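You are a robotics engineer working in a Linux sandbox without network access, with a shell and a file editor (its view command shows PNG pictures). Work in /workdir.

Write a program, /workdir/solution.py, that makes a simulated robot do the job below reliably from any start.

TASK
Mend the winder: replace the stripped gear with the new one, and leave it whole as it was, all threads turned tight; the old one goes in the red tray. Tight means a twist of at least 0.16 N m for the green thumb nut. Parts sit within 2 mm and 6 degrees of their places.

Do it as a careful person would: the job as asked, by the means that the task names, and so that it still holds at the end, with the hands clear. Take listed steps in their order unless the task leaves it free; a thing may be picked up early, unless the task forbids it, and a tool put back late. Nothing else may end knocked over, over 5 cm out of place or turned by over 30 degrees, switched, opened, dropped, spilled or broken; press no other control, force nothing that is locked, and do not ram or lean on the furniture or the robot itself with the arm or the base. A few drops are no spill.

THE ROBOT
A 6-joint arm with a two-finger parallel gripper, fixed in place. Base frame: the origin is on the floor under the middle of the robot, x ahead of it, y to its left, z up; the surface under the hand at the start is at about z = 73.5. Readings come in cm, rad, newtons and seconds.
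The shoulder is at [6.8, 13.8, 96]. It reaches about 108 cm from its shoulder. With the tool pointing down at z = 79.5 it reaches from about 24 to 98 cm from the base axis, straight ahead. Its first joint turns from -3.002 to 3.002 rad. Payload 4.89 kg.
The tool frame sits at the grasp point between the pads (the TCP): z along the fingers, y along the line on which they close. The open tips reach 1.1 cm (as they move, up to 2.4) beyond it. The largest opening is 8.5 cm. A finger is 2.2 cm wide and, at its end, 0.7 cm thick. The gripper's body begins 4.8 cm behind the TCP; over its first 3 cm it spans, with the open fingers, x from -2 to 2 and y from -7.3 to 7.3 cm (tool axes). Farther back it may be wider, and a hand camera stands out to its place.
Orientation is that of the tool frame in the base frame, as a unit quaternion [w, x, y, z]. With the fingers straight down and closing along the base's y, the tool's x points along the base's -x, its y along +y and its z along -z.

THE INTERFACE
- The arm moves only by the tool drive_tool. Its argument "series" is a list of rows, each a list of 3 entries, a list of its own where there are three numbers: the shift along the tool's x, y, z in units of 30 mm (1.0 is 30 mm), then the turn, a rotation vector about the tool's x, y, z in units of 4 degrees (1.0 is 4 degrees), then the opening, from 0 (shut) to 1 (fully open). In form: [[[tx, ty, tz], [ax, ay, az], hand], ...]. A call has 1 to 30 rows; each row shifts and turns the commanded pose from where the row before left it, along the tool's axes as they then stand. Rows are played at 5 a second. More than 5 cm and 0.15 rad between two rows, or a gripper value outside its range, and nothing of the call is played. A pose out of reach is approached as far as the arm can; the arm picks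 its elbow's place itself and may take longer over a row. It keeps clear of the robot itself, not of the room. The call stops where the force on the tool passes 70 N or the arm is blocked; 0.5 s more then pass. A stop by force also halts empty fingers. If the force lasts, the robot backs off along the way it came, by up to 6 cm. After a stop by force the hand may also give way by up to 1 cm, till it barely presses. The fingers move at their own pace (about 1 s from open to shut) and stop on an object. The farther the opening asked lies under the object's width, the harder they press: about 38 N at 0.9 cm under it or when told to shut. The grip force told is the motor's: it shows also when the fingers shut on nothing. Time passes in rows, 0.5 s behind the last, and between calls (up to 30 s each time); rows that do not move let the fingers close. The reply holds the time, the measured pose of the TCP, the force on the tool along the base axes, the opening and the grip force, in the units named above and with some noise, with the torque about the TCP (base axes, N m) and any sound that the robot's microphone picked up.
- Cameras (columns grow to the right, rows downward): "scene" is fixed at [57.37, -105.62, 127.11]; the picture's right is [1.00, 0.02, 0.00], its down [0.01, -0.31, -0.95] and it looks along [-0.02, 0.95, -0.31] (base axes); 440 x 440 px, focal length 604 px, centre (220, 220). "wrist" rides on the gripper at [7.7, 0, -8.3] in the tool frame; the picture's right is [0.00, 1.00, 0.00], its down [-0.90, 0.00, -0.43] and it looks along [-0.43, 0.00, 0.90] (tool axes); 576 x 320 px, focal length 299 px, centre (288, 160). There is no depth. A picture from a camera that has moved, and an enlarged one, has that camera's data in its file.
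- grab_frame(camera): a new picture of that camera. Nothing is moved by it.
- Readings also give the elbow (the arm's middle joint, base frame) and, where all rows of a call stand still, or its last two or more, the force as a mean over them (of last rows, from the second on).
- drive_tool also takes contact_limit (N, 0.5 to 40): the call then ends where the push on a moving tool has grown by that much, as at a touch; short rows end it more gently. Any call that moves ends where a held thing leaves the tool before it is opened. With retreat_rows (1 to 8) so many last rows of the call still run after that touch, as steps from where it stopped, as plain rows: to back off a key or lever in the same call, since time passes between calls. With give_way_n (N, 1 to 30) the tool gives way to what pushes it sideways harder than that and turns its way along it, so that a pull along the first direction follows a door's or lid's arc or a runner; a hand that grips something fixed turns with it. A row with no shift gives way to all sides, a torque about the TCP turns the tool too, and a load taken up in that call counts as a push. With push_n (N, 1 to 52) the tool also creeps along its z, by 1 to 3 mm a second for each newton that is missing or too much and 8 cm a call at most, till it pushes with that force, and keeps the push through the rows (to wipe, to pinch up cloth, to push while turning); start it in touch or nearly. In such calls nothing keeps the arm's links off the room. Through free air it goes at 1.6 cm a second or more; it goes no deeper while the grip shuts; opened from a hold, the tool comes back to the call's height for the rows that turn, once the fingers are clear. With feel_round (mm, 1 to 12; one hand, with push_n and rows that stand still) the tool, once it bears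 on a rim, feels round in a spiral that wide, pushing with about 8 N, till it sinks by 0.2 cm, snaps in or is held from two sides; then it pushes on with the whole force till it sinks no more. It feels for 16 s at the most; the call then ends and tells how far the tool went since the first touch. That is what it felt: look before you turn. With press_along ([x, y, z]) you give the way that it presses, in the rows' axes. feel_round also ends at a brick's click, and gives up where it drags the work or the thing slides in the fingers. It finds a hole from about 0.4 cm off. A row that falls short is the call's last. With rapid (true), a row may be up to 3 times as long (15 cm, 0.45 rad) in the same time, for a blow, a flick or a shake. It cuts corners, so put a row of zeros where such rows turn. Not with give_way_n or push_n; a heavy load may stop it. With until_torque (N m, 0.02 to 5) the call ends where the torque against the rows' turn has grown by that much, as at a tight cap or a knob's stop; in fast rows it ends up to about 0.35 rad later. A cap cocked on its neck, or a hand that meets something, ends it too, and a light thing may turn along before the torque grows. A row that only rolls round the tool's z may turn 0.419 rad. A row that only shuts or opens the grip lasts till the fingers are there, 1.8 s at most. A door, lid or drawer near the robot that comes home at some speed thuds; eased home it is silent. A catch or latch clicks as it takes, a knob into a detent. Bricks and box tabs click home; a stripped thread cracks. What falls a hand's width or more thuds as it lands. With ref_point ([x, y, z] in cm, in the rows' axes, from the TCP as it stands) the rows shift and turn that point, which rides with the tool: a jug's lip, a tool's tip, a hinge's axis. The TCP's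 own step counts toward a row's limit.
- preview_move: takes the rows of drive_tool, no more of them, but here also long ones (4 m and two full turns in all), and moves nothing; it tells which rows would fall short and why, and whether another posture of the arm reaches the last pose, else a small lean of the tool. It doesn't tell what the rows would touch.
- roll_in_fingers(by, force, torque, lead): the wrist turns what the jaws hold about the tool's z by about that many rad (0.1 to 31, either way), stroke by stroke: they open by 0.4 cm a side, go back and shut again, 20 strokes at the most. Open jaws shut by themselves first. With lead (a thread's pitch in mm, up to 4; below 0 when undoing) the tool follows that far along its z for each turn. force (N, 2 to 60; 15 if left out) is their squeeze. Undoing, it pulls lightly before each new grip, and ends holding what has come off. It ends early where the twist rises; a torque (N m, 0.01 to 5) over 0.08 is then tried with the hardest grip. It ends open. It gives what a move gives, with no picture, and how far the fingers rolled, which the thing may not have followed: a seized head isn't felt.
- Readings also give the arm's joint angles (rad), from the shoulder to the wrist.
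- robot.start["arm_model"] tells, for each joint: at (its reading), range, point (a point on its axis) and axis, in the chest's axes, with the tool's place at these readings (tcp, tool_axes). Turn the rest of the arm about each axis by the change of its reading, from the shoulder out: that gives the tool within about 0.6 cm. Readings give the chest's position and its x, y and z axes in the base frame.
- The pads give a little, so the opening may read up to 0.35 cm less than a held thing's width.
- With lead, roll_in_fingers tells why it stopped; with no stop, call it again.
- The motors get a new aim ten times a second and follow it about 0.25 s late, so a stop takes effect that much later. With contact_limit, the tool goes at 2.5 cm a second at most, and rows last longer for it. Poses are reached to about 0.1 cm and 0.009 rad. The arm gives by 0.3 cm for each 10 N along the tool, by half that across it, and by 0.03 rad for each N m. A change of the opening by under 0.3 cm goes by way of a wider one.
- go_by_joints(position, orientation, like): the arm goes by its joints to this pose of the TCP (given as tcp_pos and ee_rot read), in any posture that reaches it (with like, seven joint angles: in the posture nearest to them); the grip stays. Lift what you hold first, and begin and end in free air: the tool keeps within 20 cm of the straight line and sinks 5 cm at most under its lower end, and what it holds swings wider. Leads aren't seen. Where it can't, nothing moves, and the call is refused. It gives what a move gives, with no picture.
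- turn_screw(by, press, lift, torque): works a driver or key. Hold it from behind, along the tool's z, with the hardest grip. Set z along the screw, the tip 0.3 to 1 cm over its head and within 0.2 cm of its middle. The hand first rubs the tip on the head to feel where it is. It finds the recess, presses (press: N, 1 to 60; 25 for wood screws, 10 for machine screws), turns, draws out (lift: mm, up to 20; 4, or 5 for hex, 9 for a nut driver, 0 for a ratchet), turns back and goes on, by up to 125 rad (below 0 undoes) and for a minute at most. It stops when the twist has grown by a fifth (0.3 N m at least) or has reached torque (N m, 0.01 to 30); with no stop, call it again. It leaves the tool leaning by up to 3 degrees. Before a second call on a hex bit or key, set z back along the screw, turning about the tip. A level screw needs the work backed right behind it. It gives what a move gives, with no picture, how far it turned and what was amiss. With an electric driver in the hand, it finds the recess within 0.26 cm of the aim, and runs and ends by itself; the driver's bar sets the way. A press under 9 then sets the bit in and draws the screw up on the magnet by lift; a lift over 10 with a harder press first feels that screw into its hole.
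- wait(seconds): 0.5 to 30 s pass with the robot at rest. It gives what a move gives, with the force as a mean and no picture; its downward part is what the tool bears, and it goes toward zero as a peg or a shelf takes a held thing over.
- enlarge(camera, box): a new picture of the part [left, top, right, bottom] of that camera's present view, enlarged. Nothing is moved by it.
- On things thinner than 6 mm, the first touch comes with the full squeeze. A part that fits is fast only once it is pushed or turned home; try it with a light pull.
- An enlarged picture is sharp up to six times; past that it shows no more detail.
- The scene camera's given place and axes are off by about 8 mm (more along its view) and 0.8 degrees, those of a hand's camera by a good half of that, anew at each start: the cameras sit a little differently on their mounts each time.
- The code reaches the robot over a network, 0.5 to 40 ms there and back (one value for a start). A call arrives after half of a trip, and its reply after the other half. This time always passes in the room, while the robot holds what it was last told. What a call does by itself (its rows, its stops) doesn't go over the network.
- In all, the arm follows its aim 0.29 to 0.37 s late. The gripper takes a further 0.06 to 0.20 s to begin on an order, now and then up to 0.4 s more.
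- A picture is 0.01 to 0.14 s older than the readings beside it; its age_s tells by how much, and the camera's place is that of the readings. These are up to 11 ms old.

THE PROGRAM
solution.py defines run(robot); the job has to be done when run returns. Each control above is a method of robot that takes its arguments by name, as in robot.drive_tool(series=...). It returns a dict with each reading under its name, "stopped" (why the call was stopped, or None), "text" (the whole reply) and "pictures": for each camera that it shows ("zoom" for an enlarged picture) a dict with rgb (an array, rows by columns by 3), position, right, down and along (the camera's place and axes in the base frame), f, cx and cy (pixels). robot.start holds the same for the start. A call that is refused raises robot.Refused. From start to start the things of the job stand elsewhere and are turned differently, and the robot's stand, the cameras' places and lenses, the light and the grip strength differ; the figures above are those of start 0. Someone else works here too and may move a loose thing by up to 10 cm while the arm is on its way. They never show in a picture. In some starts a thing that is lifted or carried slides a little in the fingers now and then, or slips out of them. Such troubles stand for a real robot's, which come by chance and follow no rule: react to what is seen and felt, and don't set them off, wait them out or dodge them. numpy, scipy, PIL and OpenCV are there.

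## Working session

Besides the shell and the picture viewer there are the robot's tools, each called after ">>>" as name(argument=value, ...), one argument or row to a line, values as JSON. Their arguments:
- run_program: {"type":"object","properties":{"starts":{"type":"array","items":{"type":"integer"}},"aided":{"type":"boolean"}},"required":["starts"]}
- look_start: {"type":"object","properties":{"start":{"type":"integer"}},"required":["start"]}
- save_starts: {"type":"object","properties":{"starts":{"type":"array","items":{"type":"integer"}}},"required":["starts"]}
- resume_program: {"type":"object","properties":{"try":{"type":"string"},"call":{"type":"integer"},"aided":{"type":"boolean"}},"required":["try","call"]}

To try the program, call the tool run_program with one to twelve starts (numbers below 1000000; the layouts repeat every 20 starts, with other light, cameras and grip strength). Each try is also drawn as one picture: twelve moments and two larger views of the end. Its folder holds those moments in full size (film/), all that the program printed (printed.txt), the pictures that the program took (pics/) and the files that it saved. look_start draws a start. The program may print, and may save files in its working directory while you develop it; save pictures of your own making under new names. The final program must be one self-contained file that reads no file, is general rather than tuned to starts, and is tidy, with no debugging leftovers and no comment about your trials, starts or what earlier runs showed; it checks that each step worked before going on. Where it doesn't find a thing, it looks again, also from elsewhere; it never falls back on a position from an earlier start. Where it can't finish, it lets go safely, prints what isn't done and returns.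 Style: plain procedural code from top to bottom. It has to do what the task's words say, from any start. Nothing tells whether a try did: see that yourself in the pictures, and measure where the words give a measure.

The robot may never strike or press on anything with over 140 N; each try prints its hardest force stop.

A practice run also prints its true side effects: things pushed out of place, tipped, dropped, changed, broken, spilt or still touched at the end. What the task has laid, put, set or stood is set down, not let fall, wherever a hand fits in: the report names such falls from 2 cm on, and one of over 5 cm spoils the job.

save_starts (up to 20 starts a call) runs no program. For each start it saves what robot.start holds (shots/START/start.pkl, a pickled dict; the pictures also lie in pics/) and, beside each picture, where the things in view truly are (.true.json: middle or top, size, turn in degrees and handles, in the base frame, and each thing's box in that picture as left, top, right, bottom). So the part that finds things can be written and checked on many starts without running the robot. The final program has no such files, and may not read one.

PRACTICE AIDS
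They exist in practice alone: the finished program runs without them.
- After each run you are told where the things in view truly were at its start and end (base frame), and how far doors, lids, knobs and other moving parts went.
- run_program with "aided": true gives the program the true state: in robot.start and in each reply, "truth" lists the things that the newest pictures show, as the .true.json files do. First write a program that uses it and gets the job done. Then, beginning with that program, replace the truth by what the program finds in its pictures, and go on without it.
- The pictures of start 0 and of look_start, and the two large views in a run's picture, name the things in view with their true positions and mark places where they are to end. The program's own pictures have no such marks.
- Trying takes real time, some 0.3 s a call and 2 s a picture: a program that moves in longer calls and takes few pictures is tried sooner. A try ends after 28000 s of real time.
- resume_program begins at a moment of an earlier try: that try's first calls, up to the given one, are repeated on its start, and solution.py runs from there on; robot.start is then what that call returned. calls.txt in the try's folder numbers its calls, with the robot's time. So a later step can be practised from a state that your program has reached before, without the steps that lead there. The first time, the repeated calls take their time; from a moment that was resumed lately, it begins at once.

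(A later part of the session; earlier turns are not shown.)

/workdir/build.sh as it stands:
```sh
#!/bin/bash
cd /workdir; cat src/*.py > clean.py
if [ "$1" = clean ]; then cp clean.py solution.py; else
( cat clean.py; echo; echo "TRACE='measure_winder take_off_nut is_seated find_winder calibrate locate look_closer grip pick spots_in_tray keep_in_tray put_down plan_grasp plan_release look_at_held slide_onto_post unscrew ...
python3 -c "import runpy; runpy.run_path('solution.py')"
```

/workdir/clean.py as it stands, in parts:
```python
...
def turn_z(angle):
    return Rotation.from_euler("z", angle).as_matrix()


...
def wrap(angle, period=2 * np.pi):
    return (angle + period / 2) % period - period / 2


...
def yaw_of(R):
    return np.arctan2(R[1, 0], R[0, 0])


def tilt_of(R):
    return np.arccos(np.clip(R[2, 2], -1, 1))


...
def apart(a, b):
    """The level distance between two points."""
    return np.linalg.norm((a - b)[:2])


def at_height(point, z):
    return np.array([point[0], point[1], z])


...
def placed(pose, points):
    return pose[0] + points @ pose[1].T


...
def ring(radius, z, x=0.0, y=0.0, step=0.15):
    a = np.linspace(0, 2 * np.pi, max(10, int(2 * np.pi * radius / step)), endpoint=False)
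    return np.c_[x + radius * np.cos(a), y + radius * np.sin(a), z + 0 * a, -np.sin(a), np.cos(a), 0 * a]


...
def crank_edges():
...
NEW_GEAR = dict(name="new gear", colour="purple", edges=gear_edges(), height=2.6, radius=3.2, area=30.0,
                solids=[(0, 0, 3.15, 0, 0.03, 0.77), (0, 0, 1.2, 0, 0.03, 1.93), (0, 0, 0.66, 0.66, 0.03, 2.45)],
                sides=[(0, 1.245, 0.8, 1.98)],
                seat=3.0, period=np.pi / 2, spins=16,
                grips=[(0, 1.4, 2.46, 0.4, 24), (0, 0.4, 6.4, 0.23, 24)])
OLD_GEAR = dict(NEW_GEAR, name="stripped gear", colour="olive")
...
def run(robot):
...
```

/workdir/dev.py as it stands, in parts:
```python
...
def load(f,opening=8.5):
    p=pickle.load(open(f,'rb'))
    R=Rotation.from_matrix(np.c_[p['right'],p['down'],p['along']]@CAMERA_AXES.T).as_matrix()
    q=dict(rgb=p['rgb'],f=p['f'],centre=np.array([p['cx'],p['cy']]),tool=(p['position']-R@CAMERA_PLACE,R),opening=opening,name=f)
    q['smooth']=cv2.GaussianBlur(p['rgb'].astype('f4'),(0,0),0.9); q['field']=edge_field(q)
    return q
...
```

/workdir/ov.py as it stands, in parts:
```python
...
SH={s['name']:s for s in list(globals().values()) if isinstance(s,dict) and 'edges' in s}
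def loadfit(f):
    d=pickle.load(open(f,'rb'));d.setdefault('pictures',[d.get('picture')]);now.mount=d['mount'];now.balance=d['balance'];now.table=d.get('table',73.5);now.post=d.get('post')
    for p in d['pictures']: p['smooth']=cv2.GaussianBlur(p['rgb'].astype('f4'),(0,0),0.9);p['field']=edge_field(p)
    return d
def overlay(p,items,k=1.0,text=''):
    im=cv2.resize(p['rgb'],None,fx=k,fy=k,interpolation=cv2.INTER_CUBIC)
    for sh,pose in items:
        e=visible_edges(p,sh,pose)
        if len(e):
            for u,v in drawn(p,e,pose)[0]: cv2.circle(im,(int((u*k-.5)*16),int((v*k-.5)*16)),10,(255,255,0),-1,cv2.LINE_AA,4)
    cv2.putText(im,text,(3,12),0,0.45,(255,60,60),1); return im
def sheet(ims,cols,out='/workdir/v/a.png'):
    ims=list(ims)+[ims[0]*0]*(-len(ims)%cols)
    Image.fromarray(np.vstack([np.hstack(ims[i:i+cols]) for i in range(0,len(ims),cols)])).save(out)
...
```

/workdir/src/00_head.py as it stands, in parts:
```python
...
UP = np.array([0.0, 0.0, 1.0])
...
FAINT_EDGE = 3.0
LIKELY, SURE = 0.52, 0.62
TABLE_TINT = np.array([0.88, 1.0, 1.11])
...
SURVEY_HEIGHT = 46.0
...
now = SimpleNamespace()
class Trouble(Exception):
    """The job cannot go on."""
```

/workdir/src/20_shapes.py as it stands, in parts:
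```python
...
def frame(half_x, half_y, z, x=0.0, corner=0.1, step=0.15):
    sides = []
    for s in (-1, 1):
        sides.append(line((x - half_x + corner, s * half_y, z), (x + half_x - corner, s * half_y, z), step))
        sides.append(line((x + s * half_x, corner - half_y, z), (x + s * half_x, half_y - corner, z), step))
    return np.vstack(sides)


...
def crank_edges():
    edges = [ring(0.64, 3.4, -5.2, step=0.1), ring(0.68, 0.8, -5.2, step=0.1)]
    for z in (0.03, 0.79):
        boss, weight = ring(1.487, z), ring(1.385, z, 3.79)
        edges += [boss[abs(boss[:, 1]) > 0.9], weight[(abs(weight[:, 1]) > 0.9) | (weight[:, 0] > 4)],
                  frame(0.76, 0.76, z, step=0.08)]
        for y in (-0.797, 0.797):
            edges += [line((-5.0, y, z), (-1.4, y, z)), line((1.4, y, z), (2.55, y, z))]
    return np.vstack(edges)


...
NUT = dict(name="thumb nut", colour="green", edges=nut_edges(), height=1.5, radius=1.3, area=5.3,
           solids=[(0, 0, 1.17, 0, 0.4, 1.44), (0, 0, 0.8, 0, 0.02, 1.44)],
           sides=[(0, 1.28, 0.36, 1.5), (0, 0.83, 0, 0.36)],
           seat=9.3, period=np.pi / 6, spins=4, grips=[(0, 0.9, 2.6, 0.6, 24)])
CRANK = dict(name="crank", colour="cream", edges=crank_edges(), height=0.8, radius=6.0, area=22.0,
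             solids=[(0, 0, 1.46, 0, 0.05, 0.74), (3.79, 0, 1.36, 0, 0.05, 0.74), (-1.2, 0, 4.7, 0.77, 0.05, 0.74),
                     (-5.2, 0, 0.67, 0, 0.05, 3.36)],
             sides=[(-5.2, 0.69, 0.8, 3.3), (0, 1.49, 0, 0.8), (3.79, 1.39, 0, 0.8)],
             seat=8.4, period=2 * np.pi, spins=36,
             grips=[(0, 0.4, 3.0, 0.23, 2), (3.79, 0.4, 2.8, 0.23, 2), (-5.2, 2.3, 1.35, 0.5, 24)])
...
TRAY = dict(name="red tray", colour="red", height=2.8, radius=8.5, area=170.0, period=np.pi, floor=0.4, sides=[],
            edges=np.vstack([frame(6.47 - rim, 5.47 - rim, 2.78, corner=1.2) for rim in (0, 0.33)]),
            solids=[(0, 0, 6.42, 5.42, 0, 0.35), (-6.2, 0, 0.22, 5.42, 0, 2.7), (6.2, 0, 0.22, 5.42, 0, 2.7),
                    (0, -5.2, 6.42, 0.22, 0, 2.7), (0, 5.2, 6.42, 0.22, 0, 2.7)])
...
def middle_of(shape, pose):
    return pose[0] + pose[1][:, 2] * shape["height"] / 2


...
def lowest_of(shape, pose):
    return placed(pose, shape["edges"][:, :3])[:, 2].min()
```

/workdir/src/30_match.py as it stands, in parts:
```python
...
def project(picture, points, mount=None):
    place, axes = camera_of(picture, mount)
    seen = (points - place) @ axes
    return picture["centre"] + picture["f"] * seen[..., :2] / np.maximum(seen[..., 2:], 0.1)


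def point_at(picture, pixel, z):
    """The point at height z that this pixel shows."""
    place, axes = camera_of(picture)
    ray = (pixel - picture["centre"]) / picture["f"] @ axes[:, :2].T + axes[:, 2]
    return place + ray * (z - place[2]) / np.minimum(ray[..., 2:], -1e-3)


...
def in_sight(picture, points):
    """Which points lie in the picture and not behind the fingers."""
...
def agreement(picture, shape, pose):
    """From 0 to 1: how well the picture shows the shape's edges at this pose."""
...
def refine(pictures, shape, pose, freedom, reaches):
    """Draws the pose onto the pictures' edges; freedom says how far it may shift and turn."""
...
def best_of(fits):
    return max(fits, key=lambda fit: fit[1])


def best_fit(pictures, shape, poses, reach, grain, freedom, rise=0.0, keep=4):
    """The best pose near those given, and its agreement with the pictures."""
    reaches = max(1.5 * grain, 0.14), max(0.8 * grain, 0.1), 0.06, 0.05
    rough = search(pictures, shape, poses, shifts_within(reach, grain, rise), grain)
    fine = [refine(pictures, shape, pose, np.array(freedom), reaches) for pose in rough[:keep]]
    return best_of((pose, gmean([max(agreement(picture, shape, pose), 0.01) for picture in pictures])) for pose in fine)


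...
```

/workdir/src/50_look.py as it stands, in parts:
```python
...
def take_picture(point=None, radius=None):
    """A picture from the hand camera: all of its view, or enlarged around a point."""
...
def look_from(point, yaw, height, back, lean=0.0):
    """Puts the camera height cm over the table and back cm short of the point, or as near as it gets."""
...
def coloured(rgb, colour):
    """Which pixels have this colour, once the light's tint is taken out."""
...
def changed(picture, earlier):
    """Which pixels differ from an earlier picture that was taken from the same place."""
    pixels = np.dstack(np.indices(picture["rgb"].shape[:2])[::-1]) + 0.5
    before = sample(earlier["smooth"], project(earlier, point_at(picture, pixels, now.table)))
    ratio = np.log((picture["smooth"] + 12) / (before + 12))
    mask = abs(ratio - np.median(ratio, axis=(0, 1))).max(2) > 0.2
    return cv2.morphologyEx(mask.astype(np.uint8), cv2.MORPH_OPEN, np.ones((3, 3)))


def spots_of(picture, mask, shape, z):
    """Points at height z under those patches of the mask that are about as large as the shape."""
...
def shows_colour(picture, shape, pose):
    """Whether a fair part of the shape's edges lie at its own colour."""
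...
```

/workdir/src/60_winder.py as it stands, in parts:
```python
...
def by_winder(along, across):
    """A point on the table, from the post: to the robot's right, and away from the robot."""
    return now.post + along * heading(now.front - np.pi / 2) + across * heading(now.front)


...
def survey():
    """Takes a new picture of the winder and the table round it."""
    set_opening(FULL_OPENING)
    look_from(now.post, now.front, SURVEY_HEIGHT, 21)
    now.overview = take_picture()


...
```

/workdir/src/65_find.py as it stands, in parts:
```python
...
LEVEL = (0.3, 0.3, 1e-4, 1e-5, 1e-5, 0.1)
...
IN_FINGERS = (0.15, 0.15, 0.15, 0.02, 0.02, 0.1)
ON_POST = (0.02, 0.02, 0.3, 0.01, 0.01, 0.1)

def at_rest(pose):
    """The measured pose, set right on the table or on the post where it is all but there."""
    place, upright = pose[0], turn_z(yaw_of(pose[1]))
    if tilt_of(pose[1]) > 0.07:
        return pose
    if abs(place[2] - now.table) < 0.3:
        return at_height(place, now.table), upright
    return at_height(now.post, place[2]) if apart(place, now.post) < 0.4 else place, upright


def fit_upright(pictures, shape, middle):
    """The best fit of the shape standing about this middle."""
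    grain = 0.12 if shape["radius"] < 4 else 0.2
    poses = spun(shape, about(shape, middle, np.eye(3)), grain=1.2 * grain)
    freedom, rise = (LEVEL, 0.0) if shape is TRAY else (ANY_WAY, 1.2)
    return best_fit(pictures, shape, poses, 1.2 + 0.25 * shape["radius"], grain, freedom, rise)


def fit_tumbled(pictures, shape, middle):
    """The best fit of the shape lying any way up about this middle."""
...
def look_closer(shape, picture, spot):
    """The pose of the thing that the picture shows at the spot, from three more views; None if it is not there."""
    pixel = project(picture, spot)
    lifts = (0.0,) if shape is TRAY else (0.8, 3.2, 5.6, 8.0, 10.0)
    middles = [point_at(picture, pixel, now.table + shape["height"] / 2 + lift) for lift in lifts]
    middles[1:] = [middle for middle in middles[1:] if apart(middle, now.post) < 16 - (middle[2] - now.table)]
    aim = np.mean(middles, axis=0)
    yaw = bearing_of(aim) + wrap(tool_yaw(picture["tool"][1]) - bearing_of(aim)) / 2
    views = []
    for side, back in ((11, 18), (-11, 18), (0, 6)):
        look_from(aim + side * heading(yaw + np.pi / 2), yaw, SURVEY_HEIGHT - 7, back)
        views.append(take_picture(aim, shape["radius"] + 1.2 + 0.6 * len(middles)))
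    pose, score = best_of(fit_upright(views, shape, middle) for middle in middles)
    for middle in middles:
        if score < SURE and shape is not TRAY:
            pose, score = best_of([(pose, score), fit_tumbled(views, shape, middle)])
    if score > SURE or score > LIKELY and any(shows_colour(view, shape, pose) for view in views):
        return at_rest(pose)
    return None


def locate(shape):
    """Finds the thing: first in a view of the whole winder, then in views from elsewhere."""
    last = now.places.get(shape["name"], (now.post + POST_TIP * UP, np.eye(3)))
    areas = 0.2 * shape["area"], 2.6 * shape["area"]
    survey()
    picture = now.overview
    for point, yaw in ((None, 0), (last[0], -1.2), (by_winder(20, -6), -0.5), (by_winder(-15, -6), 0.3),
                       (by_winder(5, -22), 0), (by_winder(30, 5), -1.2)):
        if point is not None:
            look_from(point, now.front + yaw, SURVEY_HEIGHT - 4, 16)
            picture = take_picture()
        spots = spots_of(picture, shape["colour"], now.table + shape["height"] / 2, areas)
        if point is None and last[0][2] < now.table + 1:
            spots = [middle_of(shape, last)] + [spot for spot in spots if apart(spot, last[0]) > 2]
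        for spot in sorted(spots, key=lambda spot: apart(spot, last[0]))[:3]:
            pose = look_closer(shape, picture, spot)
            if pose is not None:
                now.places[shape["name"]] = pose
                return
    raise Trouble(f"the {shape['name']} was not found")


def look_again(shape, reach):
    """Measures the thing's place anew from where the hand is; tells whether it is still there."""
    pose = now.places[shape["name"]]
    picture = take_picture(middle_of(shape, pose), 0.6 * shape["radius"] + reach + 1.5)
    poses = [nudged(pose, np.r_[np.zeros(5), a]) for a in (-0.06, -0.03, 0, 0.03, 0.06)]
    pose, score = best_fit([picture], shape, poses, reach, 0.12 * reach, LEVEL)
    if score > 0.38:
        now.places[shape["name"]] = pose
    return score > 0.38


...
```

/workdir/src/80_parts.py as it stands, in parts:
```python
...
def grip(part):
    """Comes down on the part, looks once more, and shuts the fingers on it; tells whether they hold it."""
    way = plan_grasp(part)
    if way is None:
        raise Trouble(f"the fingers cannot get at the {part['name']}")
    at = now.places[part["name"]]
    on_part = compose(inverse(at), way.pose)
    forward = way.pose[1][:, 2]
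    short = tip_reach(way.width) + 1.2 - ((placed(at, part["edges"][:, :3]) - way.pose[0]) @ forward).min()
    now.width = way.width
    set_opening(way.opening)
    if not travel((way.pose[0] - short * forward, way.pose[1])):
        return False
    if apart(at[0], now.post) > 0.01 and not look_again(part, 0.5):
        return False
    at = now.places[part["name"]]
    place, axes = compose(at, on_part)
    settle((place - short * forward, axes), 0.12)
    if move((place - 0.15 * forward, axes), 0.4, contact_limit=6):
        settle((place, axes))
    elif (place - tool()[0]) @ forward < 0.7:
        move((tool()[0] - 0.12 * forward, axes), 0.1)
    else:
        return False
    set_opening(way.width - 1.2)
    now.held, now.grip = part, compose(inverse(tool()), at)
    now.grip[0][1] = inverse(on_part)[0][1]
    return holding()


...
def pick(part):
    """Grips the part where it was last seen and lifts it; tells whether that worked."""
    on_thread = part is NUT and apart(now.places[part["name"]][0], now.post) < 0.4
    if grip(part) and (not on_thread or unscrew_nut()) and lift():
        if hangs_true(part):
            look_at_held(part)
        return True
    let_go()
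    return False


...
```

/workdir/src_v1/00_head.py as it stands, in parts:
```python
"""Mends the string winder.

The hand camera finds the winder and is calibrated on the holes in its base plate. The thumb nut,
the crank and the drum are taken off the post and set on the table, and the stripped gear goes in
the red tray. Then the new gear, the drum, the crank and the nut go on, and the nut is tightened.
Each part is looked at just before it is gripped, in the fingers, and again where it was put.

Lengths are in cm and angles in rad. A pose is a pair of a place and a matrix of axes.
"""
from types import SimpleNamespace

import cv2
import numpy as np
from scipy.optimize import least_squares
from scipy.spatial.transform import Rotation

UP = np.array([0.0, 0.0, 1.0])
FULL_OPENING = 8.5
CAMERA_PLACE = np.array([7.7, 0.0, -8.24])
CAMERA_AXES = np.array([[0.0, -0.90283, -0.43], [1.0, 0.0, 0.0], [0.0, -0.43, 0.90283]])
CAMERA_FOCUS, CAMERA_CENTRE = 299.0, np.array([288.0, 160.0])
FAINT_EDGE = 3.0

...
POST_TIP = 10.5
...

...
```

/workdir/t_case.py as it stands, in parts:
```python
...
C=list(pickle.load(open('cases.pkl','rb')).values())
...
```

View /workdir/v/a.png

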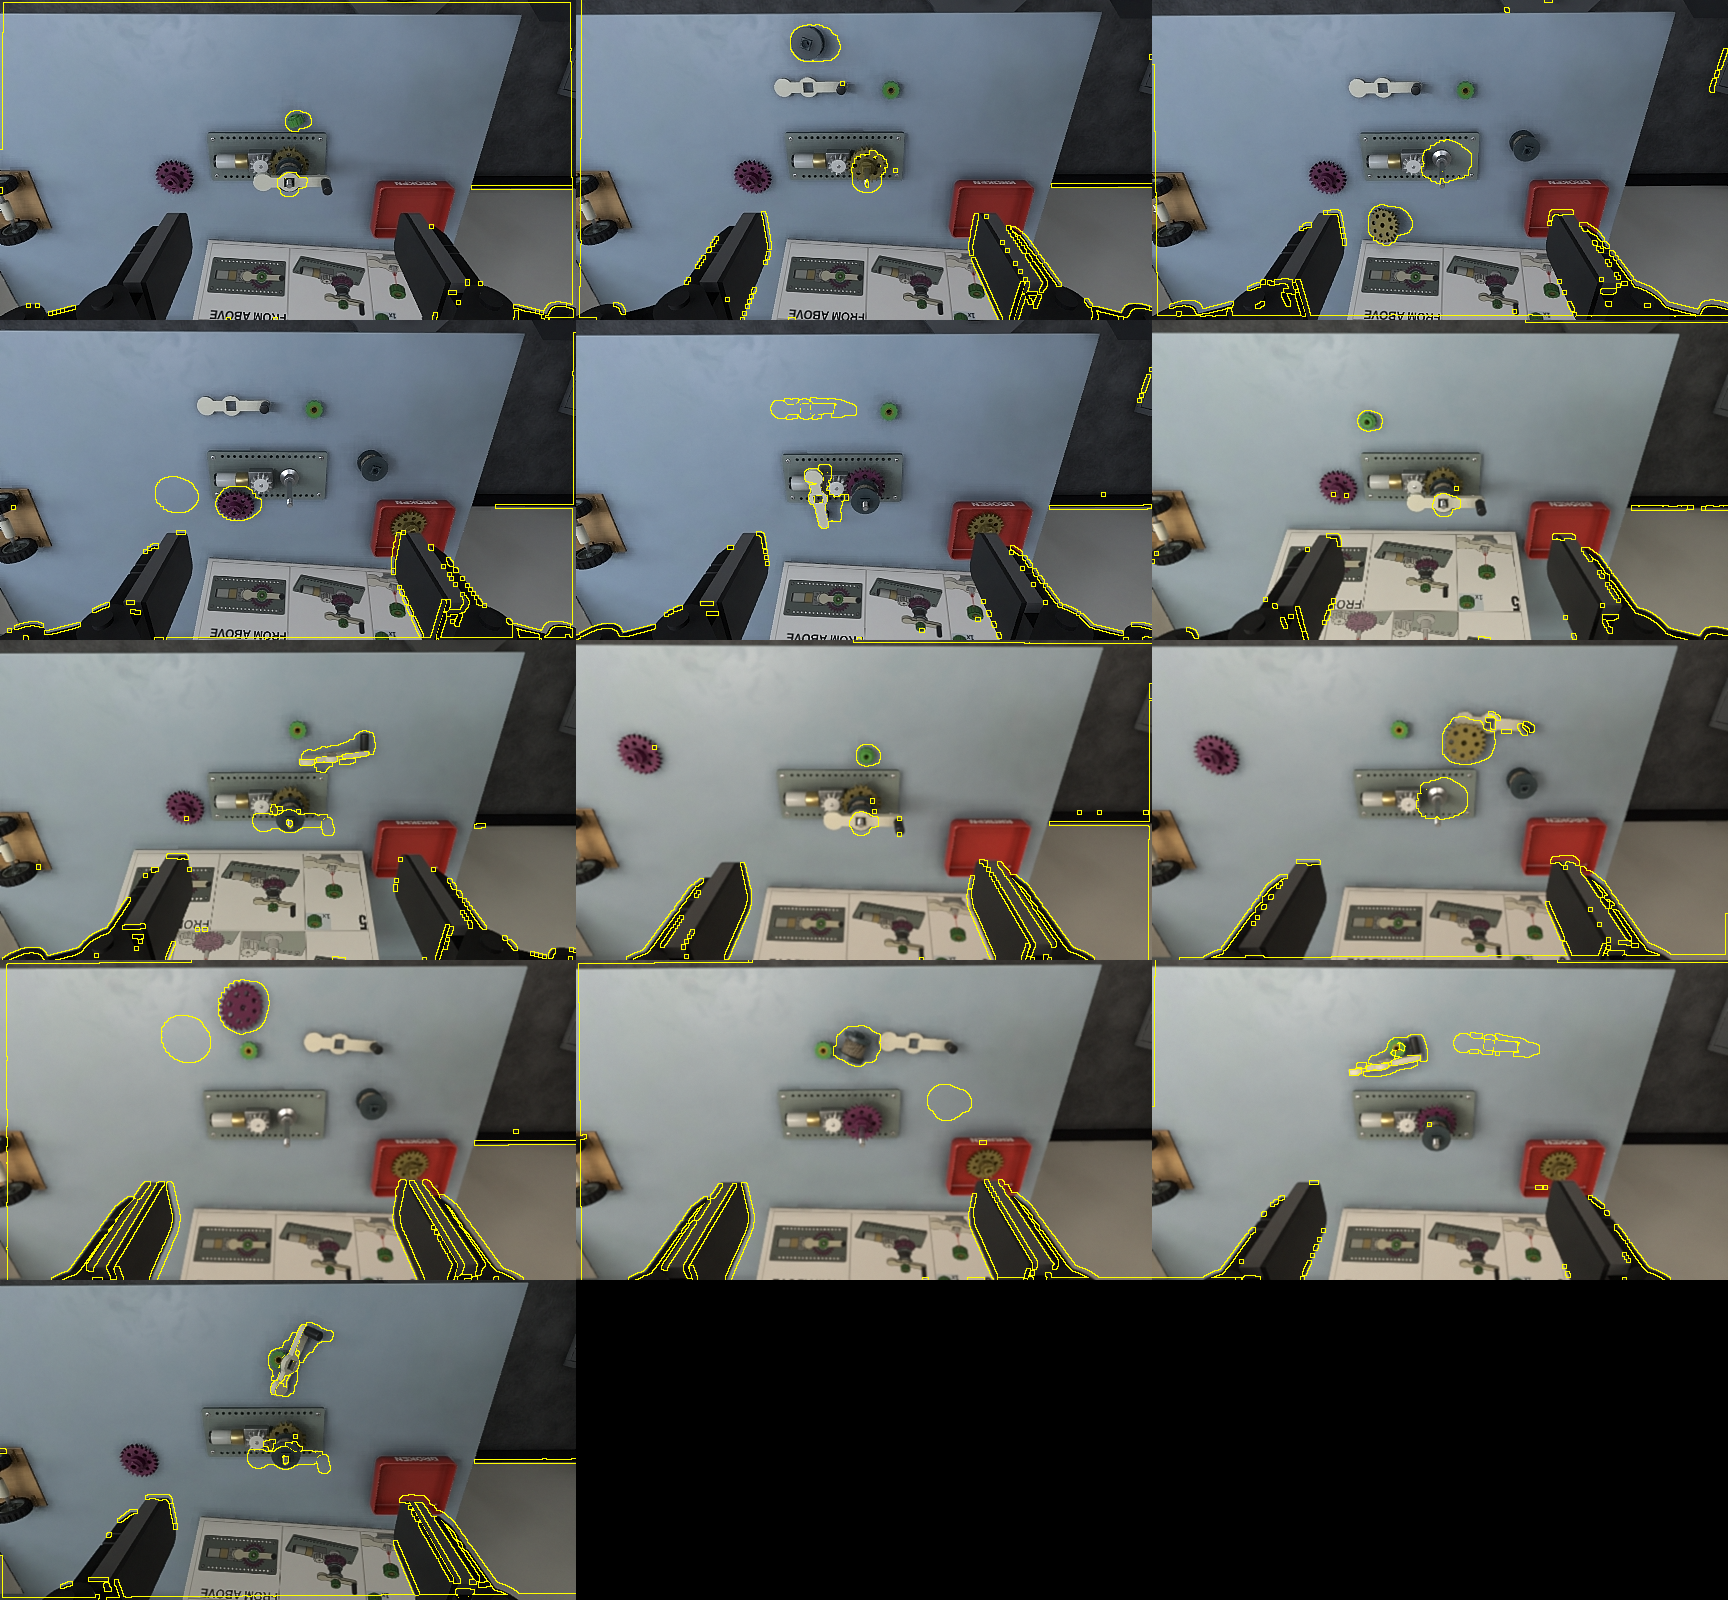

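```bash
cd /workdir && python3 - <<'E'
def sub(f,a,b):
    s=open(f).read(); assert s.count(a)==1,(f,a,s.count(a)); open(f,'w').write(s.replace(a,b))
F='src/65_find.py'
s=open(F).read()
a=s.index('def at_rest('); b=s.index('def fit_upright(')
s=s[:a]+'''def on_post(pose):
    return apart(pose[0], now.post) < 0.4 and tilt_of(pose[1]) < 0.12


def stands(pose):
    """Whether the pose is upright on the table, in the tray or on the post."""
    return on_post(pose) or tilt_of(pose[1]) < 0.07 and -0.3 < pose[0][2] - now.table < 0.55


def at_rest(shape, pose):
    """The measured pose, set upright, on the post and on the table where it is all but there."""
    place = at_height(now.post, pose[0][2]) if on_post(pose) else pose[0]
    axes = turn_z(yaw_of(pose[1])) if stands(pose) else pose[1]
    gap = lowest_of(shape, (place, axes)) - now.table
    return (place - gap * UP if gap < 0.2 else place), axes


'''+s[b:]
a=s.index('    pose, score = best_of(fit_upright(views'); b=s.index('def look_again(')
s=s[:a]+'''    pose, score = best_of(fit_upright(views, shape, middle) for middle in middles)
    if shape is not TRAY and not (score > SURE and stands(pose)):
        pose, score = best_of([(pose, score)] + [fit_tumbled(views, shape, middle) for middle in middles])
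    if score > SURE or score > LIKELY and any(shows_colour(view, shape, pose) for view in views):
        return at_rest(shape, pose)
    return None


def sightings(shape):
    """Gives pictures and spots in them at which the thing may be, the likeliest first, moving the camera as needed."""
    last, earlier = now.places.get(shape["name"]), now.overview
    near = now.post if last is None else last[0]
    for point, yaw in ((None, 0), (near, -1.2), (by_winder(20, -6), -0.5), (by_winder(-15, -6), 0.3),
                       (by_winder(5, -22), 0), (by_winder(30, 5), -1.2), (by_winder(0, 14), -1.6)):
        if point is None:
            survey()
            picture = now.overview
        else:
            look_from(point, now.front + yaw, SURVEY_HEIGHT - 4, 16)
            picture = take_picture()
        masks, spots = [coloured(picture["smooth"], shape["colour"])], []
        if point is None:
            change = changed(picture, earlier)
            masks = [masks[0] & change, masks[0], change]
            if last is not None and (on_post(last) or lowest_of(shape, last) < now.table + 1):
                spots = [point_at(picture, project(picture, middle_of(shape, last)), now.table + shape["height"] / 2)]
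        for mask in masks:
            new = [spot for spot in spots_of(picture, mask, shape, now.table + shape["height"] / 2)
                   if all(apart(spot, other) > 1.5 for other in spots) and in_sight(picture, spot[None])[0]]
            spots += sorted(new, key=lambda spot: apart(spot, near))[:3]
        yield from ((picture, spot) for spot in spots)


def locate(shape):
    """Finds the thing and notes its place."""
    for picture, spot in sightings(shape):
        pose = look_closer(shape, picture, spot)
        if pose is not None:
            now.places[shape["name"]] = pose
            return
    raise Trouble(f"the {shape['name']} was not found")


'''+s[b:]
s=s.replace('shape["radius"] + 1.2 + 0.6 * len(middles)','shape["radius"] + 1.8 + 0.6 * len(middles)')
open(F,'w').write(s)
sub('src/20_shapes.py','''    return placed(pose, shape["edges"][:, :3])[:, 2].min()''','''    return min(pose[0][2], placed(pose, shape["edges"][:, :3])[:, 2].min())''')
sub('src/80_parts.py','''on_thread = part is NUT and apart(now.places[part["name"]][0], now.post) < 0.4''','''on_thread = part is NUT and on_post(now.places[part["name"]])''')
sub('src/80_parts.py','''if apart(at[0], now.post) > 0.01 and not look_again(part, 0.5):''','''if not (on_post(at) or look_again(part, 0.5)):''')
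sub('src/00_head.py','LIKELY, SURE = 0.52, 0.62','LIKELY, SURE = 0.48, 0.62')
sub('src/50_look.py','cv2.MORPH_OPEN, np.ones((3, 3)))','cv2.MORPH_OPEN, np.ones((3, 3))) > 0')
E
./build.sh; cat > t_reg2.py <<'E'
exec(open('/workdir/ov.py').read().split("if __name__")[0])
import glob,time,collections,multiprocessing as mp
cv2.setNumThreads(1)
def one(f):
    d=pickle.load(open(f,'rb'))
    if d['a'] is None or d['fn']=='fit_tumbled' or d['result'][1]<0.4 or d['name']=='winder': return None
    d=loadfit(f);sh=SH[d['name']]
    r=globals()[d['fn']](d['pictures'],sh,*d['a'],**d['k']);o=d['result'];tr=d['truth']
    kind='upright' if d['fn']=='fit_upright' else {LEVEL:'again',IN_FINGERS:'held',ON_POST:'post'}[d['a'][3]]
    dp=np.linalg.norm(o[0][0]-r[0][0]);dy=np.degrees(wrap(yaw_of(o[0][1])-yaw_of(r[0][1]),sh['period']))
    if dp>0.08 or abs(dy)>1.5 or r[1]<o[1]-0.08: print(f[9:],kind,d['name'],'%.2f -> %.2f dp %.2f dy %.1f'%(o[1],r[1],dp,dy),tr and tr['tilt'],flush=True)
    if not tr or tr['tilt']>15: return None
    c=placed(r[0],np.array([-0.41,0,1.7]) if sh is CRANK else UP*sh['height']/2)
    return (d['name'][-5:],kind),(o[1],r[1],apart(c,np.array(tr['centre'])),abs(np.degrees(wrap(yaw_of(r[0][1])-np.radians(tr['yaw']),sh['period']))))
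with mp.get_context('fork').Pool(2) as P: R=[r for r in P.map(one,sorted(glob.glob(sys.argv[1])),4) if r]
G=collections.defaultdict(list)
for k,v in R: G[k].append(v)
for k in sorted(G): v=np.array(G[k]);print(k,len(v),'old %.2f..%.2f new %.2f..%.2f err %.2f yaw %.1f'%(v[:,0].min(),v[:,0].max(),v[:,1].min(),v[:,1].max(),v[:,2].max(),v[:,3].max()))
E
time python3 t_reg2.py 'runs/017*/fit*.pkl'
```

```text
start0/fit101.pkl held crank 0.85 -> 0.83 dp 0.12 dy 0.1 0
start0/fit107.pkl again crank 0.75 -> 0.64 dp 0.00 dy 0.3 175
start0/fit102.pkl upright crank 0.63 -> 0.50 dp 0.02 dy -0.0 175
start0/fit108.pkl upright crank 0.56 -> 0.44 dp 0.02 dy 0.2 175
start0/fit109.pkl upright crank 0.87 -> 0.74 dp 0.00 dy -0.0 175
start0/fit113.pkl upright crank 0.55 -> 0.43 dp 0.02 dy 0.2 175
start0/fit110.pkl upright crank 0.51 -> 0.39 dp 0.07 dy 0.6 175
start0/fit112.pkl again crank 0.85 -> 0.71 dp 0.00 dy -0.0 175
start0/fit117.pkl again crank 0.86 -> 0.74 dp 0.00 dy -0.0 175
start0/fit114.pkl upright crank 0.87 -> 0.75 dp 0.00 dy -0.0 175
start0/fit118.pkl upright crank 0.63 -> 0.50 dp 0.02 dy 0.1 175
start0/fit115.pkl upright crank 0.48 -> 0.38 dp 0.06 dy 1.8 175
start0/fit122.pkl again crank 0.87 -> 0.75 dp 0.00 dy -0.0 175
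start0/fit119.pkl upright crank 0.87 -> 0.75 dp 0.00 dy -0.0 175
start0/fit123.pkl upright crank 0.55 -> 0.43 dp 0.02 dy 0.4 175
start0/fit120.pkl upright crank 0.48 -> 0.37 dp 0.14 dy 1.2 175
start0/fit124.pkl upright crank 0.87 -> 0.75 dp 0.00 dy 0.0 175
start0/fit125.pkl upright crank 0.49 -> 0.33 dp 0.15 dy 0.1 175
start0/fit127.pkl again crank 0.87 -> 0.74 dp 0.00 dy -0.1 175
start0/fit129.pkl upright crank 0.87 -> 0.75 dp 0.00 dy 0.0 175
start0/fit130.pkl upright crank 0.46 -> 0.34 dp 0.15 dy 0.5 175
start0/fit132.pkl again crank 0.86 -> 0.74 dp 0.00 dy -0.0 175
start0/fit128.pkl upright crank 0.55 -> 0.40 dp 0.43 dy 3.0 175
start0/fit137.pkl again crank 0.88 -> 0.75 dp 0.00 dy -0.0 175
start0/fit133.pkl upright crank 0.60 -> 0.48 dp 0.02 dy 0.4 175
start1/fit030.pkl again thumb nut 0.47 -> 0.45 dp 0.32 dy 0.6 90
start1/fit035.pkl held crank 0.80 -> 0.78 dp 0.27 dy 0.0 0
start1/fit050.pkl again crank 0.57 -> 0.48 dp 0.05 dy -0.2 90
start0/fit134.pkl upright crank 0.87 -> 0.74 dp 0.01 dy 0.0 175
start1/fit070.pkl again crank 0.59 -> 0.45 dp 0.44 dy -0.4 90
start2/fit026.pkl again thumb nut 0.45 -> 0.51 dp 0.11 dy 1.0 90
start0/fit135.pkl upright crank 0.47 -> 0.37 dp 0.08 dy 1.4 175
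start2/fit031.pkl held crank 0.83 -> 0.79 dp 0.29 dy -0.2 0
start2/fit115.pkl again crank 0.41 -> 0.36 dp 0.21 dy 2.1 90
start2/fit135.pkl again crank 0.75 -> 0.52 dp 0.34 dy -0.3 90
start2/fit104.pkl held crank 0.84 -> 0.86 dp 0.31 dy -0.0 0
start3/fit020.pkl held crank 0.83 -> 0.80 dp 0.26 dy 0.1 0
start3/fit021.pkl upright crank 0.44 -> 0.38 dp 0.85 dy 4.4 45
(' gear', 'again') 13 old 0.66..0.81 new 0.67..0.81 err 0.10 yaw 0.8
(' gear', 'held') 12 old 0.49..0.68 new 0.52..0.71 err 0.08 yaw 0.7
(' gear', 'post') 2 old 0.71..0.72 new 0.73..0.73 err 0.07 yaw 0.3
(' gear', 'upright') 9 old 0.74..0.80 new 0.74..0.81 err 0.11 yaw 0.5
(' tray', 'again') 2 old 0.65..0.67 new 0.65..0.67 err 0.12 yaw 0.7
(' tray', 'upright') 10 old 0.86..0.91 new 0.86..0.91 err 0.27 yaw 0.1
('b nut', 'again') 7 old 0.80..0.89 new 0.78..0.88 err 0.07 yaw 0.3
('b nut', 'held') 7 old 0.81..0.83 new 0.79..0.81 err 0.09 yaw 0.5
('b nut', 'upright') 3 old 0.84..0.87 new 0.82..0.86 err 0.07 yaw 0.5
('crank', 'again') 4 old 0.89..0.94 new 0.87..0.92 err 0.06 yaw 0.6
('crank', 'held') 6 old 0.79..0.85 new 0.77..0.86 err 0.18 yaw 0.5
('crank', 'upright') 2 old 0.90..0.91 new 0.88..0.89 err 0.07 yaw 0.4
('drum', 'again') 7 old 0.62..0.77 new 0.63..0.77 err 0.10 yaw 1.2
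('drum', 'held') 10 old 0.53..0.65 new 0.55..0.65 err 0.10 yaw 0.9
('drum', 'post') 2 old 0.63..0.66 new 0.63..0.66 err 0.05 yaw 0.6
('drum', 'upright') 4 old 0.72..0.75 new 0.73..0.75 err 0.06 yaw 0.5
real	3m10.785s
user	3m58.347s
sys	0m2.682s
```

```bash
cd /workdir && cat > t_held.py <<'E'
exec(open('/workdir/ov.py').read().split("if __name__")[0])
import glob
ims=[]
for f in sorted(glob.glob('runs/01[67]*/fit*.pkl')):
    d=pickle.load(open(f,'rb'))
    if d['name']!='crank' or d['fn']!='best_fit' or d['a'] is None or d['a'][3]!=IN_FINGERS: continue
    d=loadfit(f);r=best_fit(d['pictures'],CRANK,*d['a'],**d['k']);tr=d['truth']
    e=lambda q:(placed(q[0],np.array([-0.41,0,1.7]))-tr['centre']).round(2)
    print(f[5:],'old',e(d['result']),'%.2f'%d['result'][1],'new',e(r),'%.2f'%r[1],'tilt %.1f/%d'%(np.degrees(tilt_of(r[0][1])),tr['tilt']))
    if '017_start2' in f or '017_start0' in f: ims.append(overlay(d['pictures'][0],[(CRANK,r[0])],1.5))
sheet(ims[:4],2)
E
python3 t_held.py
```

```text
016_start11/fit018.pkl old [-0.   -0.07 -0.1 ] 0.80 new [-0.09  0.02  0.07] 0.82 tilt 0.3/0
016_start11/fit051.pkl old [ 0.09 -0.01 -0.11] 0.84 new [-0.08  0.13  0.21] 0.87 tilt 0.9/0
016_start11/fit052.pkl old [ 0.07 -0.03 -0.08] 0.81 new [ 0.08 -0.05 -0.12] 0.78 tilt 0.3/1
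016_start11/fit053.pkl old [-0.   -0.04 -0.06] 0.83 new [-0.01 -0.04 -0.06] 0.79 tilt 0.3/0
016_start16/fit018.pkl old [ 0.05 -0.02 -0.07] 0.84 new [-0.03  0.07  0.08] 0.82 tilt 0.4/0
016_start16/fit021.pkl old [ 0.01  0.03 -0.09] 0.85 new [-0.02  0.12  0.05] 0.84 tilt 0.3/0
016_start17/fit018.pkl old [-0.06  0.03 -0.05] 0.79 new [-0.15  0.12  0.13] 0.80 tilt 0.9/0
016_start17/fit041.pkl old [-0.03  0.01 -0.05] 0.86 new [-0.15  0.08  0.13] 0.88 tilt 0.9/0
016_start17/fit042.pkl old [ 0.03  0.01 -0.04] 0.81 new [ 0.05 -0.02 -0.09] 0.75 tilt 1.3/2
016_start17/fit043.pkl old [-0.04  0.01 -0.1 ] 0.86 new [-0.05  0.02 -0.08] 0.82 tilt 0.5/0
016_start18/fit018.pkl old [-0.02  0.02  0.01] 0.79 new [-0.12  0.1   0.18] 0.78 tilt 0.8/0
016_start18/fit046.pkl old [-0.02 -0.   -0.02] 0.85 new [-0.1   0.07  0.15] 0.86 tilt 0.6/1
016_start18/fit047.pkl old [-0.02  0.03 -0.01] 0.79 new [-0.03  0.03  0.01] 0.78 tilt 0.3/0
016_start18/fit048.pkl old [-0.05  0.02  0.04] 0.86 new [-0.05  0.02  0.04] 0.81 tilt 0.3/0
016_start19/fit018.pkl old [-0.    0.03  0.03] 0.75 new [-0.04  0.07  0.11] 0.76 tilt 0.6/0
016_start19/fit043.pkl old [ 0.05  0.07 -0.15] 0.84 new [-0.05  0.16  0.05] 0.84 tilt 0.9/0
016_start19/fit044.pkl old [ 0.03  0.04 -0.13] 0.77 new [ 0.06  0.02 -0.2 ] 0.74 tilt 0.1/1
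016_start19/fit045.pkl old [ 0.01  0.04 -0.01] 0.83 new [ 0.01  0.03 -0.02] 0.79 tilt 0.5/0
016_start8/fit018.pkl old [-0.05  0.07  0.03] 0.84 new [-0.13  0.17  0.2 ] 0.81 tilt 0.2/0
016_start8/fit047.pkl old [ 0.01  0.02 -0.08] 0.85 new [-0.06  0.12  0.05] 0.82 tilt 0.5/0
016_start8/fit048.pkl old [ 0.06  0.02 -0.11] 0.82 new [ 0.06  0.05 -0.08] 0.79 tilt 0.6/0
016_start8/fit049.pkl old [ 0.05  0.   -0.06] 0.81 new [ 0.07 -0.02 -0.11] 0.79 tilt 0.3/1
017_start0/fit040.pkl old [-0.   -0.02 -0.03] 0.79 new [-0.04  0.02  0.02] 0.77 tilt 0.1/0
017_start0/fit101.pkl old [ 0.03 -0.1  -0.1 ] 0.85 new [-0.02 -0.06 -0.  ] 0.83 tilt 0.2/0
017_start1/fit035.pkl old [ 0.   -0.02 -0.05] 0.80 new [-0.12  0.09  0.15] 0.78 tilt 0.6/0
017_start2/fit031.pkl old [ 0.05 -0.03 -0.18] 0.83 new [-0.07  0.09  0.04] 0.79 tilt 0.2/0
017_start2/fit104.pkl old [ 0.01  0.   -0.14] 0.84 new [-0.12  0.13  0.09] 0.86 tilt 0.6/0
017_start3/fit020.pkl old [-0.03 -0.06 -0.06] 0.83 new [-0.14  0.04  0.14] 0.80 tilt 0.9/0
```

View /workdir/v/a.png

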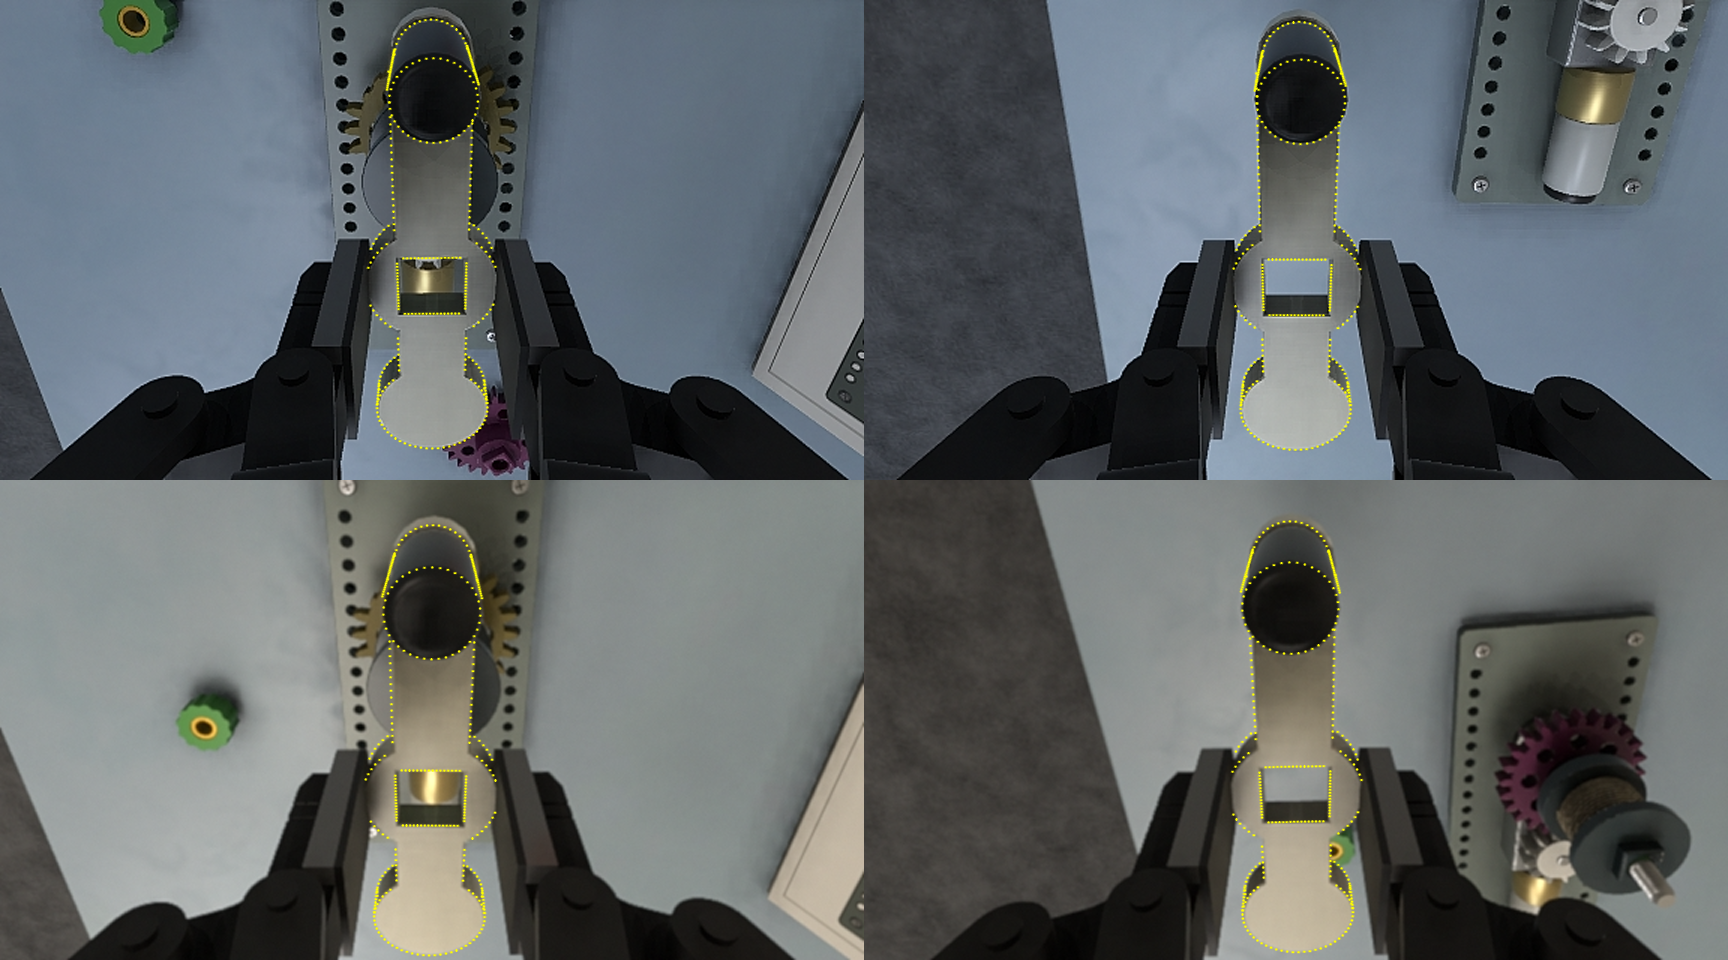

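```bash
cd /workdir && cat > t_handle.py <<'E'
exec(open('/workdir/ov.py').read().split("if __name__")[0])
import glob
D=[]
for f in sorted(glob.glob('runs/01[67]*/fit*.pkl')):
    d=pickle.load(open(f,'rb'))
    if d['name']!='crank' or d['fn']!='best_fit' or d['a'] is None or d['a'][3]!=IN_FINGERS: continue
    D.append(loadfit(f))
body=crank_edges();body=body[np.hypot(body[:,0]+5.2,body[:,1])>0.72]
def shape(top,base,side,end,x=-5.2):
    e=[body]
    if top: e.append(ring(top[0],top[1],x,step=0.1))
    if base: e.append(ring(base,0.8,x,step=0.1))
    if end: r=ring(0.797,0.79,end);e.append(r[r[:,0]<end])
    return dict(CRANK,edges=np.vstack(e),sides=([(x,side,0.8,3.3)] if side else [])+CRANK['sides'][1:])
def ev(sh):
    E=[]
    for d in D:
        now.mount=d['mount'];p=d['pictures'][0];q=refine([p],sh,d['result'][0],np.array(IN_FINGERS),(0.14,0.1,0.06,0.05))
        v=placed(q,np.array([-0.41,0,1.7]))-d['truth']['centre'];E.append([v@q[1][:,0],v@q[1][:,1],v[2],agreement(p,sh,q)])
    return np.mean(E,0).round(3),np.std(E,0).round(3)
for a in [(None,None,None,None),((.64,3.4),None,None,None),(None,None,.69,None),(None,None,.72,None),(None,.68,None,None),(None,.72,None,None),(None,None,None,-5.2),
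          ((.64,3.4),.7,.71,-5.2),((.67,3.4),.7,.71,-5.2),((.69,3.33),.7,.71,-5.2),((.69,3.4),.7,.72,-5.2),((.67,3.4),None,.71,-5.2)]:
    print(a,*ev(shape(*a)))
E
python3 t_handle.py
```

```text
(None, None, None, None) [ 0.019 -0.002 -0.069  0.835] [0.039 0.032 0.052 0.032]
((0.64, 3.4), None, None, None) [ 0.001  0.006 -0.062  0.81 ] [0.052 0.034 0.076 0.027]
(None, None, 0.69, None) [ 0.03   0.003 -0.083  0.827] [0.049 0.035 0.059 0.028]
(None, None, 0.72, None) [ 0.023  0.01  -0.072  0.82 ] [0.05  0.037 0.069 0.035]
(None, 0.68, None, None) [-0.027 -0.007 -0.008  0.816] [0.042 0.034 0.063 0.03 ]
(None, 0.72, None, None) [-0.028 -0.008 -0.005  0.82 ] [0.06  0.033 0.076 0.032]
(None, None, None, -5.2) [ 0.019 -0.003 -0.068  0.835] [0.035 0.031 0.048 0.031]
((0.64, 3.4), 0.7, 0.71, -5.2) [-0.014  0.008 -0.041  0.798] [0.054 0.037 0.075 0.032]
((0.67, 3.4), 0.7, 0.71, -5.2) [-0.01   0.006 -0.073  0.815] [0.041 0.034 0.05  0.033]
((0.69, 3.33), 0.7, 0.71, -5.2) [ 0.009  0.01  -0.092  0.818] [0.036 0.034 0.045 0.037]
((0.69, 3.4), 0.7, 0.72, -5.2) [ 0.006  0.008 -0.099  0.809] [0.045 0.034 0.07  0.039]
((0.67, 3.4), None, 0.71, -5.2) [-0.01   0.006 -0.075  0.825] [0.038 0.035 0.043 0.033]
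```

```bash
cd /workdir && python3 - <<'E'
def sub(f,a,b):
    s=open(f).read(); assert s.count(a)==1,(f,a,s.count(a)); open(f,'w').write(s.replace(a,b))
S='src/20_shapes.py'
sub(S,'edges = [ring(0.64, 3.4, -5.2, step=0.1), ring(0.68, 0.8, -5.2, step=0.1)]','edges = [ring(0.67, 3.4, -5.2, step=0.1)]')
sub(S,'''        boss, weight = ring(1.487, z), ring(1.385, z, 3.79)
        edges += [boss[abs(boss[:, 1]) > 0.9], weight[(abs(weight[:, 1]) > 0.9) | (weight[:, 0] > 4)],
                  frame(0.76, 0.76, z, step=0.08)]
''','''        boss, weight, end = ring(1.487, z), ring(1.385, z, 3.79), ring(0.797, z, -5.2)
        edges += [boss[abs(boss[:, 1]) > 0.9], weight[(abs(weight[:, 1]) > 0.9) | (weight[:, 0] > 4)],
                  end[end[:, 0] < -5.2], frame(0.76, 0.76, z, step=0.08)]
''')
sub(S,'(-5.2, 0.69, 0.8, 3.3)','(-5.2, 0.71, 0.8, 3.3)')
sub(S,'(-1.2, 0, 4.7, 0.77, 0.05, 0.74)','(-0.85, 0, 4.35, 0.77, 0.05, 0.74)')
E
./build.sh; python3 t_held.py | sed 's/.*new//' | awk '{printf "%s;", $0} NR%3==0{print ""}'; echo;  python3 t_case.py 18 29 58 71 24 37
```

```text
 [-0.01 -0.05 -0.1 ] 0.82 tilt 0.7/0; [ 0.04  0.01 -0.06] 0.87 tilt 0.8/0; [ 0.06 -0.   -0.06] 0.81 tilt 0.5/1;
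 [-0.   -0.03 -0.09] 0.83 tilt 0.4/0; [ 0.05 -0.01 -0.1 ] 0.86 tilt 0.8/0; [ 0.02  0.04 -0.11] 0.87 tilt 0.8/0;
 [-0.08  0.05 -0.04] 0.82 tilt 0.6/0; [-0.03 -0.03 -0.12] 0.89 tilt 0.9/0; [ 0.02  0.01 -0.06] 0.84 tilt 2.1/2;
 [-0.03 -0.   -0.15] 0.86 tilt 0.7/0; [-0.03  0.03 -0.01] 0.80 tilt 0.8/0; [-0.02 -0.01 -0.05] 0.87 tilt 1.6/1;
 [-0.02  0.03 -0.03] 0.80 tilt 0.6/0; [-0.04  0.02 -0.02] 0.85 tilt 0.4/0; [ 0.04 -0.   -0.08] 0.78 tilt 0.9/0;
 [ 0.01  0.1  -0.1 ] 0.86 tilt 0.7/0; [ 0.01  0.05 -0.14] 0.79 tilt 0.7/1; [ 0.01  0.03 -0.06] 0.83 tilt 0.3/0;
 [-0.03  0.06 -0.  ] 0.83 tilt 0.8/0; [ 0.01  0.04 -0.09] 0.88 tilt 0.9/0; [ 0.06  0.04 -0.1 ] 0.80 tilt 0.8/0;
 [ 0.07 -0.   -0.1 ] 0.83 tilt 0.8/1; [-0.02 -0.   -0.04] 0.79 tilt 0.8/0; [ 0.01 -0.09 -0.09] 0.87 tilt 0.5/0;
 [-0.01  0.   -0.06] 0.80 tilt 0.8/0; [ 0.02  0.   -0.14] 0.84 tilt 1.2/0; [-0.02  0.01 -0.14] 0.86 tilt 0.8/0;
 [-0.06 -0.02 -0.03] 0.84 tilt 0.9/0;
18 crank d1.2 upright 0.46 tumbled 0.93 [0.9  0.94 0.96] err 0.16 tilt 174/175 88s
29 crank d1.5 upright 0.29 tumbled 0.75 [0.73 0.74 0.79] err 0.09 tilt 90/90 89s
71 crank d1.5 upright 0.38 tumbled 0.83 [0.82 0.83 0.85] err 0.09 tilt 46/45 82s
58 crank d1.4 upright 0.29 tumbled 0.68 [0.67 0.61 0.76] err 0.44 tilt 99/90 83s
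24 thumb nut d1.0 upright 0.61 tumbled 0.81 [0.8  0.81 0.83] err 0.07 tilt 178/180 19s
37 thumb nut d0.9 upright 0.61 tumbled 0.76 [0.73 0.77 0.78] err 0.13 tilt 178/180 19s
```

```bash
cd /workdir && python3 - <<'E'
def sub(f,a,b):
    s=open(f).read(); assert s.count(a)==1,(f,a,s.count(a)); open(f,'w').write(s.replace(a,b))
sub('src/65_find.py','''    if score > SURE or score > LIKELY and any(shows_colour(view, shape, pose) for view in views):
''','''    unmistakable = score > SURE and shape is not OLD_GEAR and shape is not NEW_GEAR
    if unmistakable or score > LIKELY and any(shows_colour(view, shape, pose) for view in views):
''')
sub('src/00_head.py','LIKELY, SURE = 0.48, 0.62','LIKELY, SURE = 0.48, 0.67')
E
./build.sh; python3 - <<'E'
exec(open('/workdir/t_case.py').read().split("if __name__")[0])
import cProfile,pstats
c=C[29];d=loadfit(c['f'])
cProfile.run("fit_tumbled(d['pictures'],CRANK,c['middles'][0])",'/tmp/p');pstats.Stats('/tmp/p').sort_stats('cumtime').print_stats(22)
E
```

```text
Traceback (most recent call last):
  File "<stdin>", line 1, in <module>
  File "<string>", line 1
    exec(open('/workdir/ov.py').read().split("
                                             ^
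SyntaxError: unterminated string literal (detected at line 1)
```

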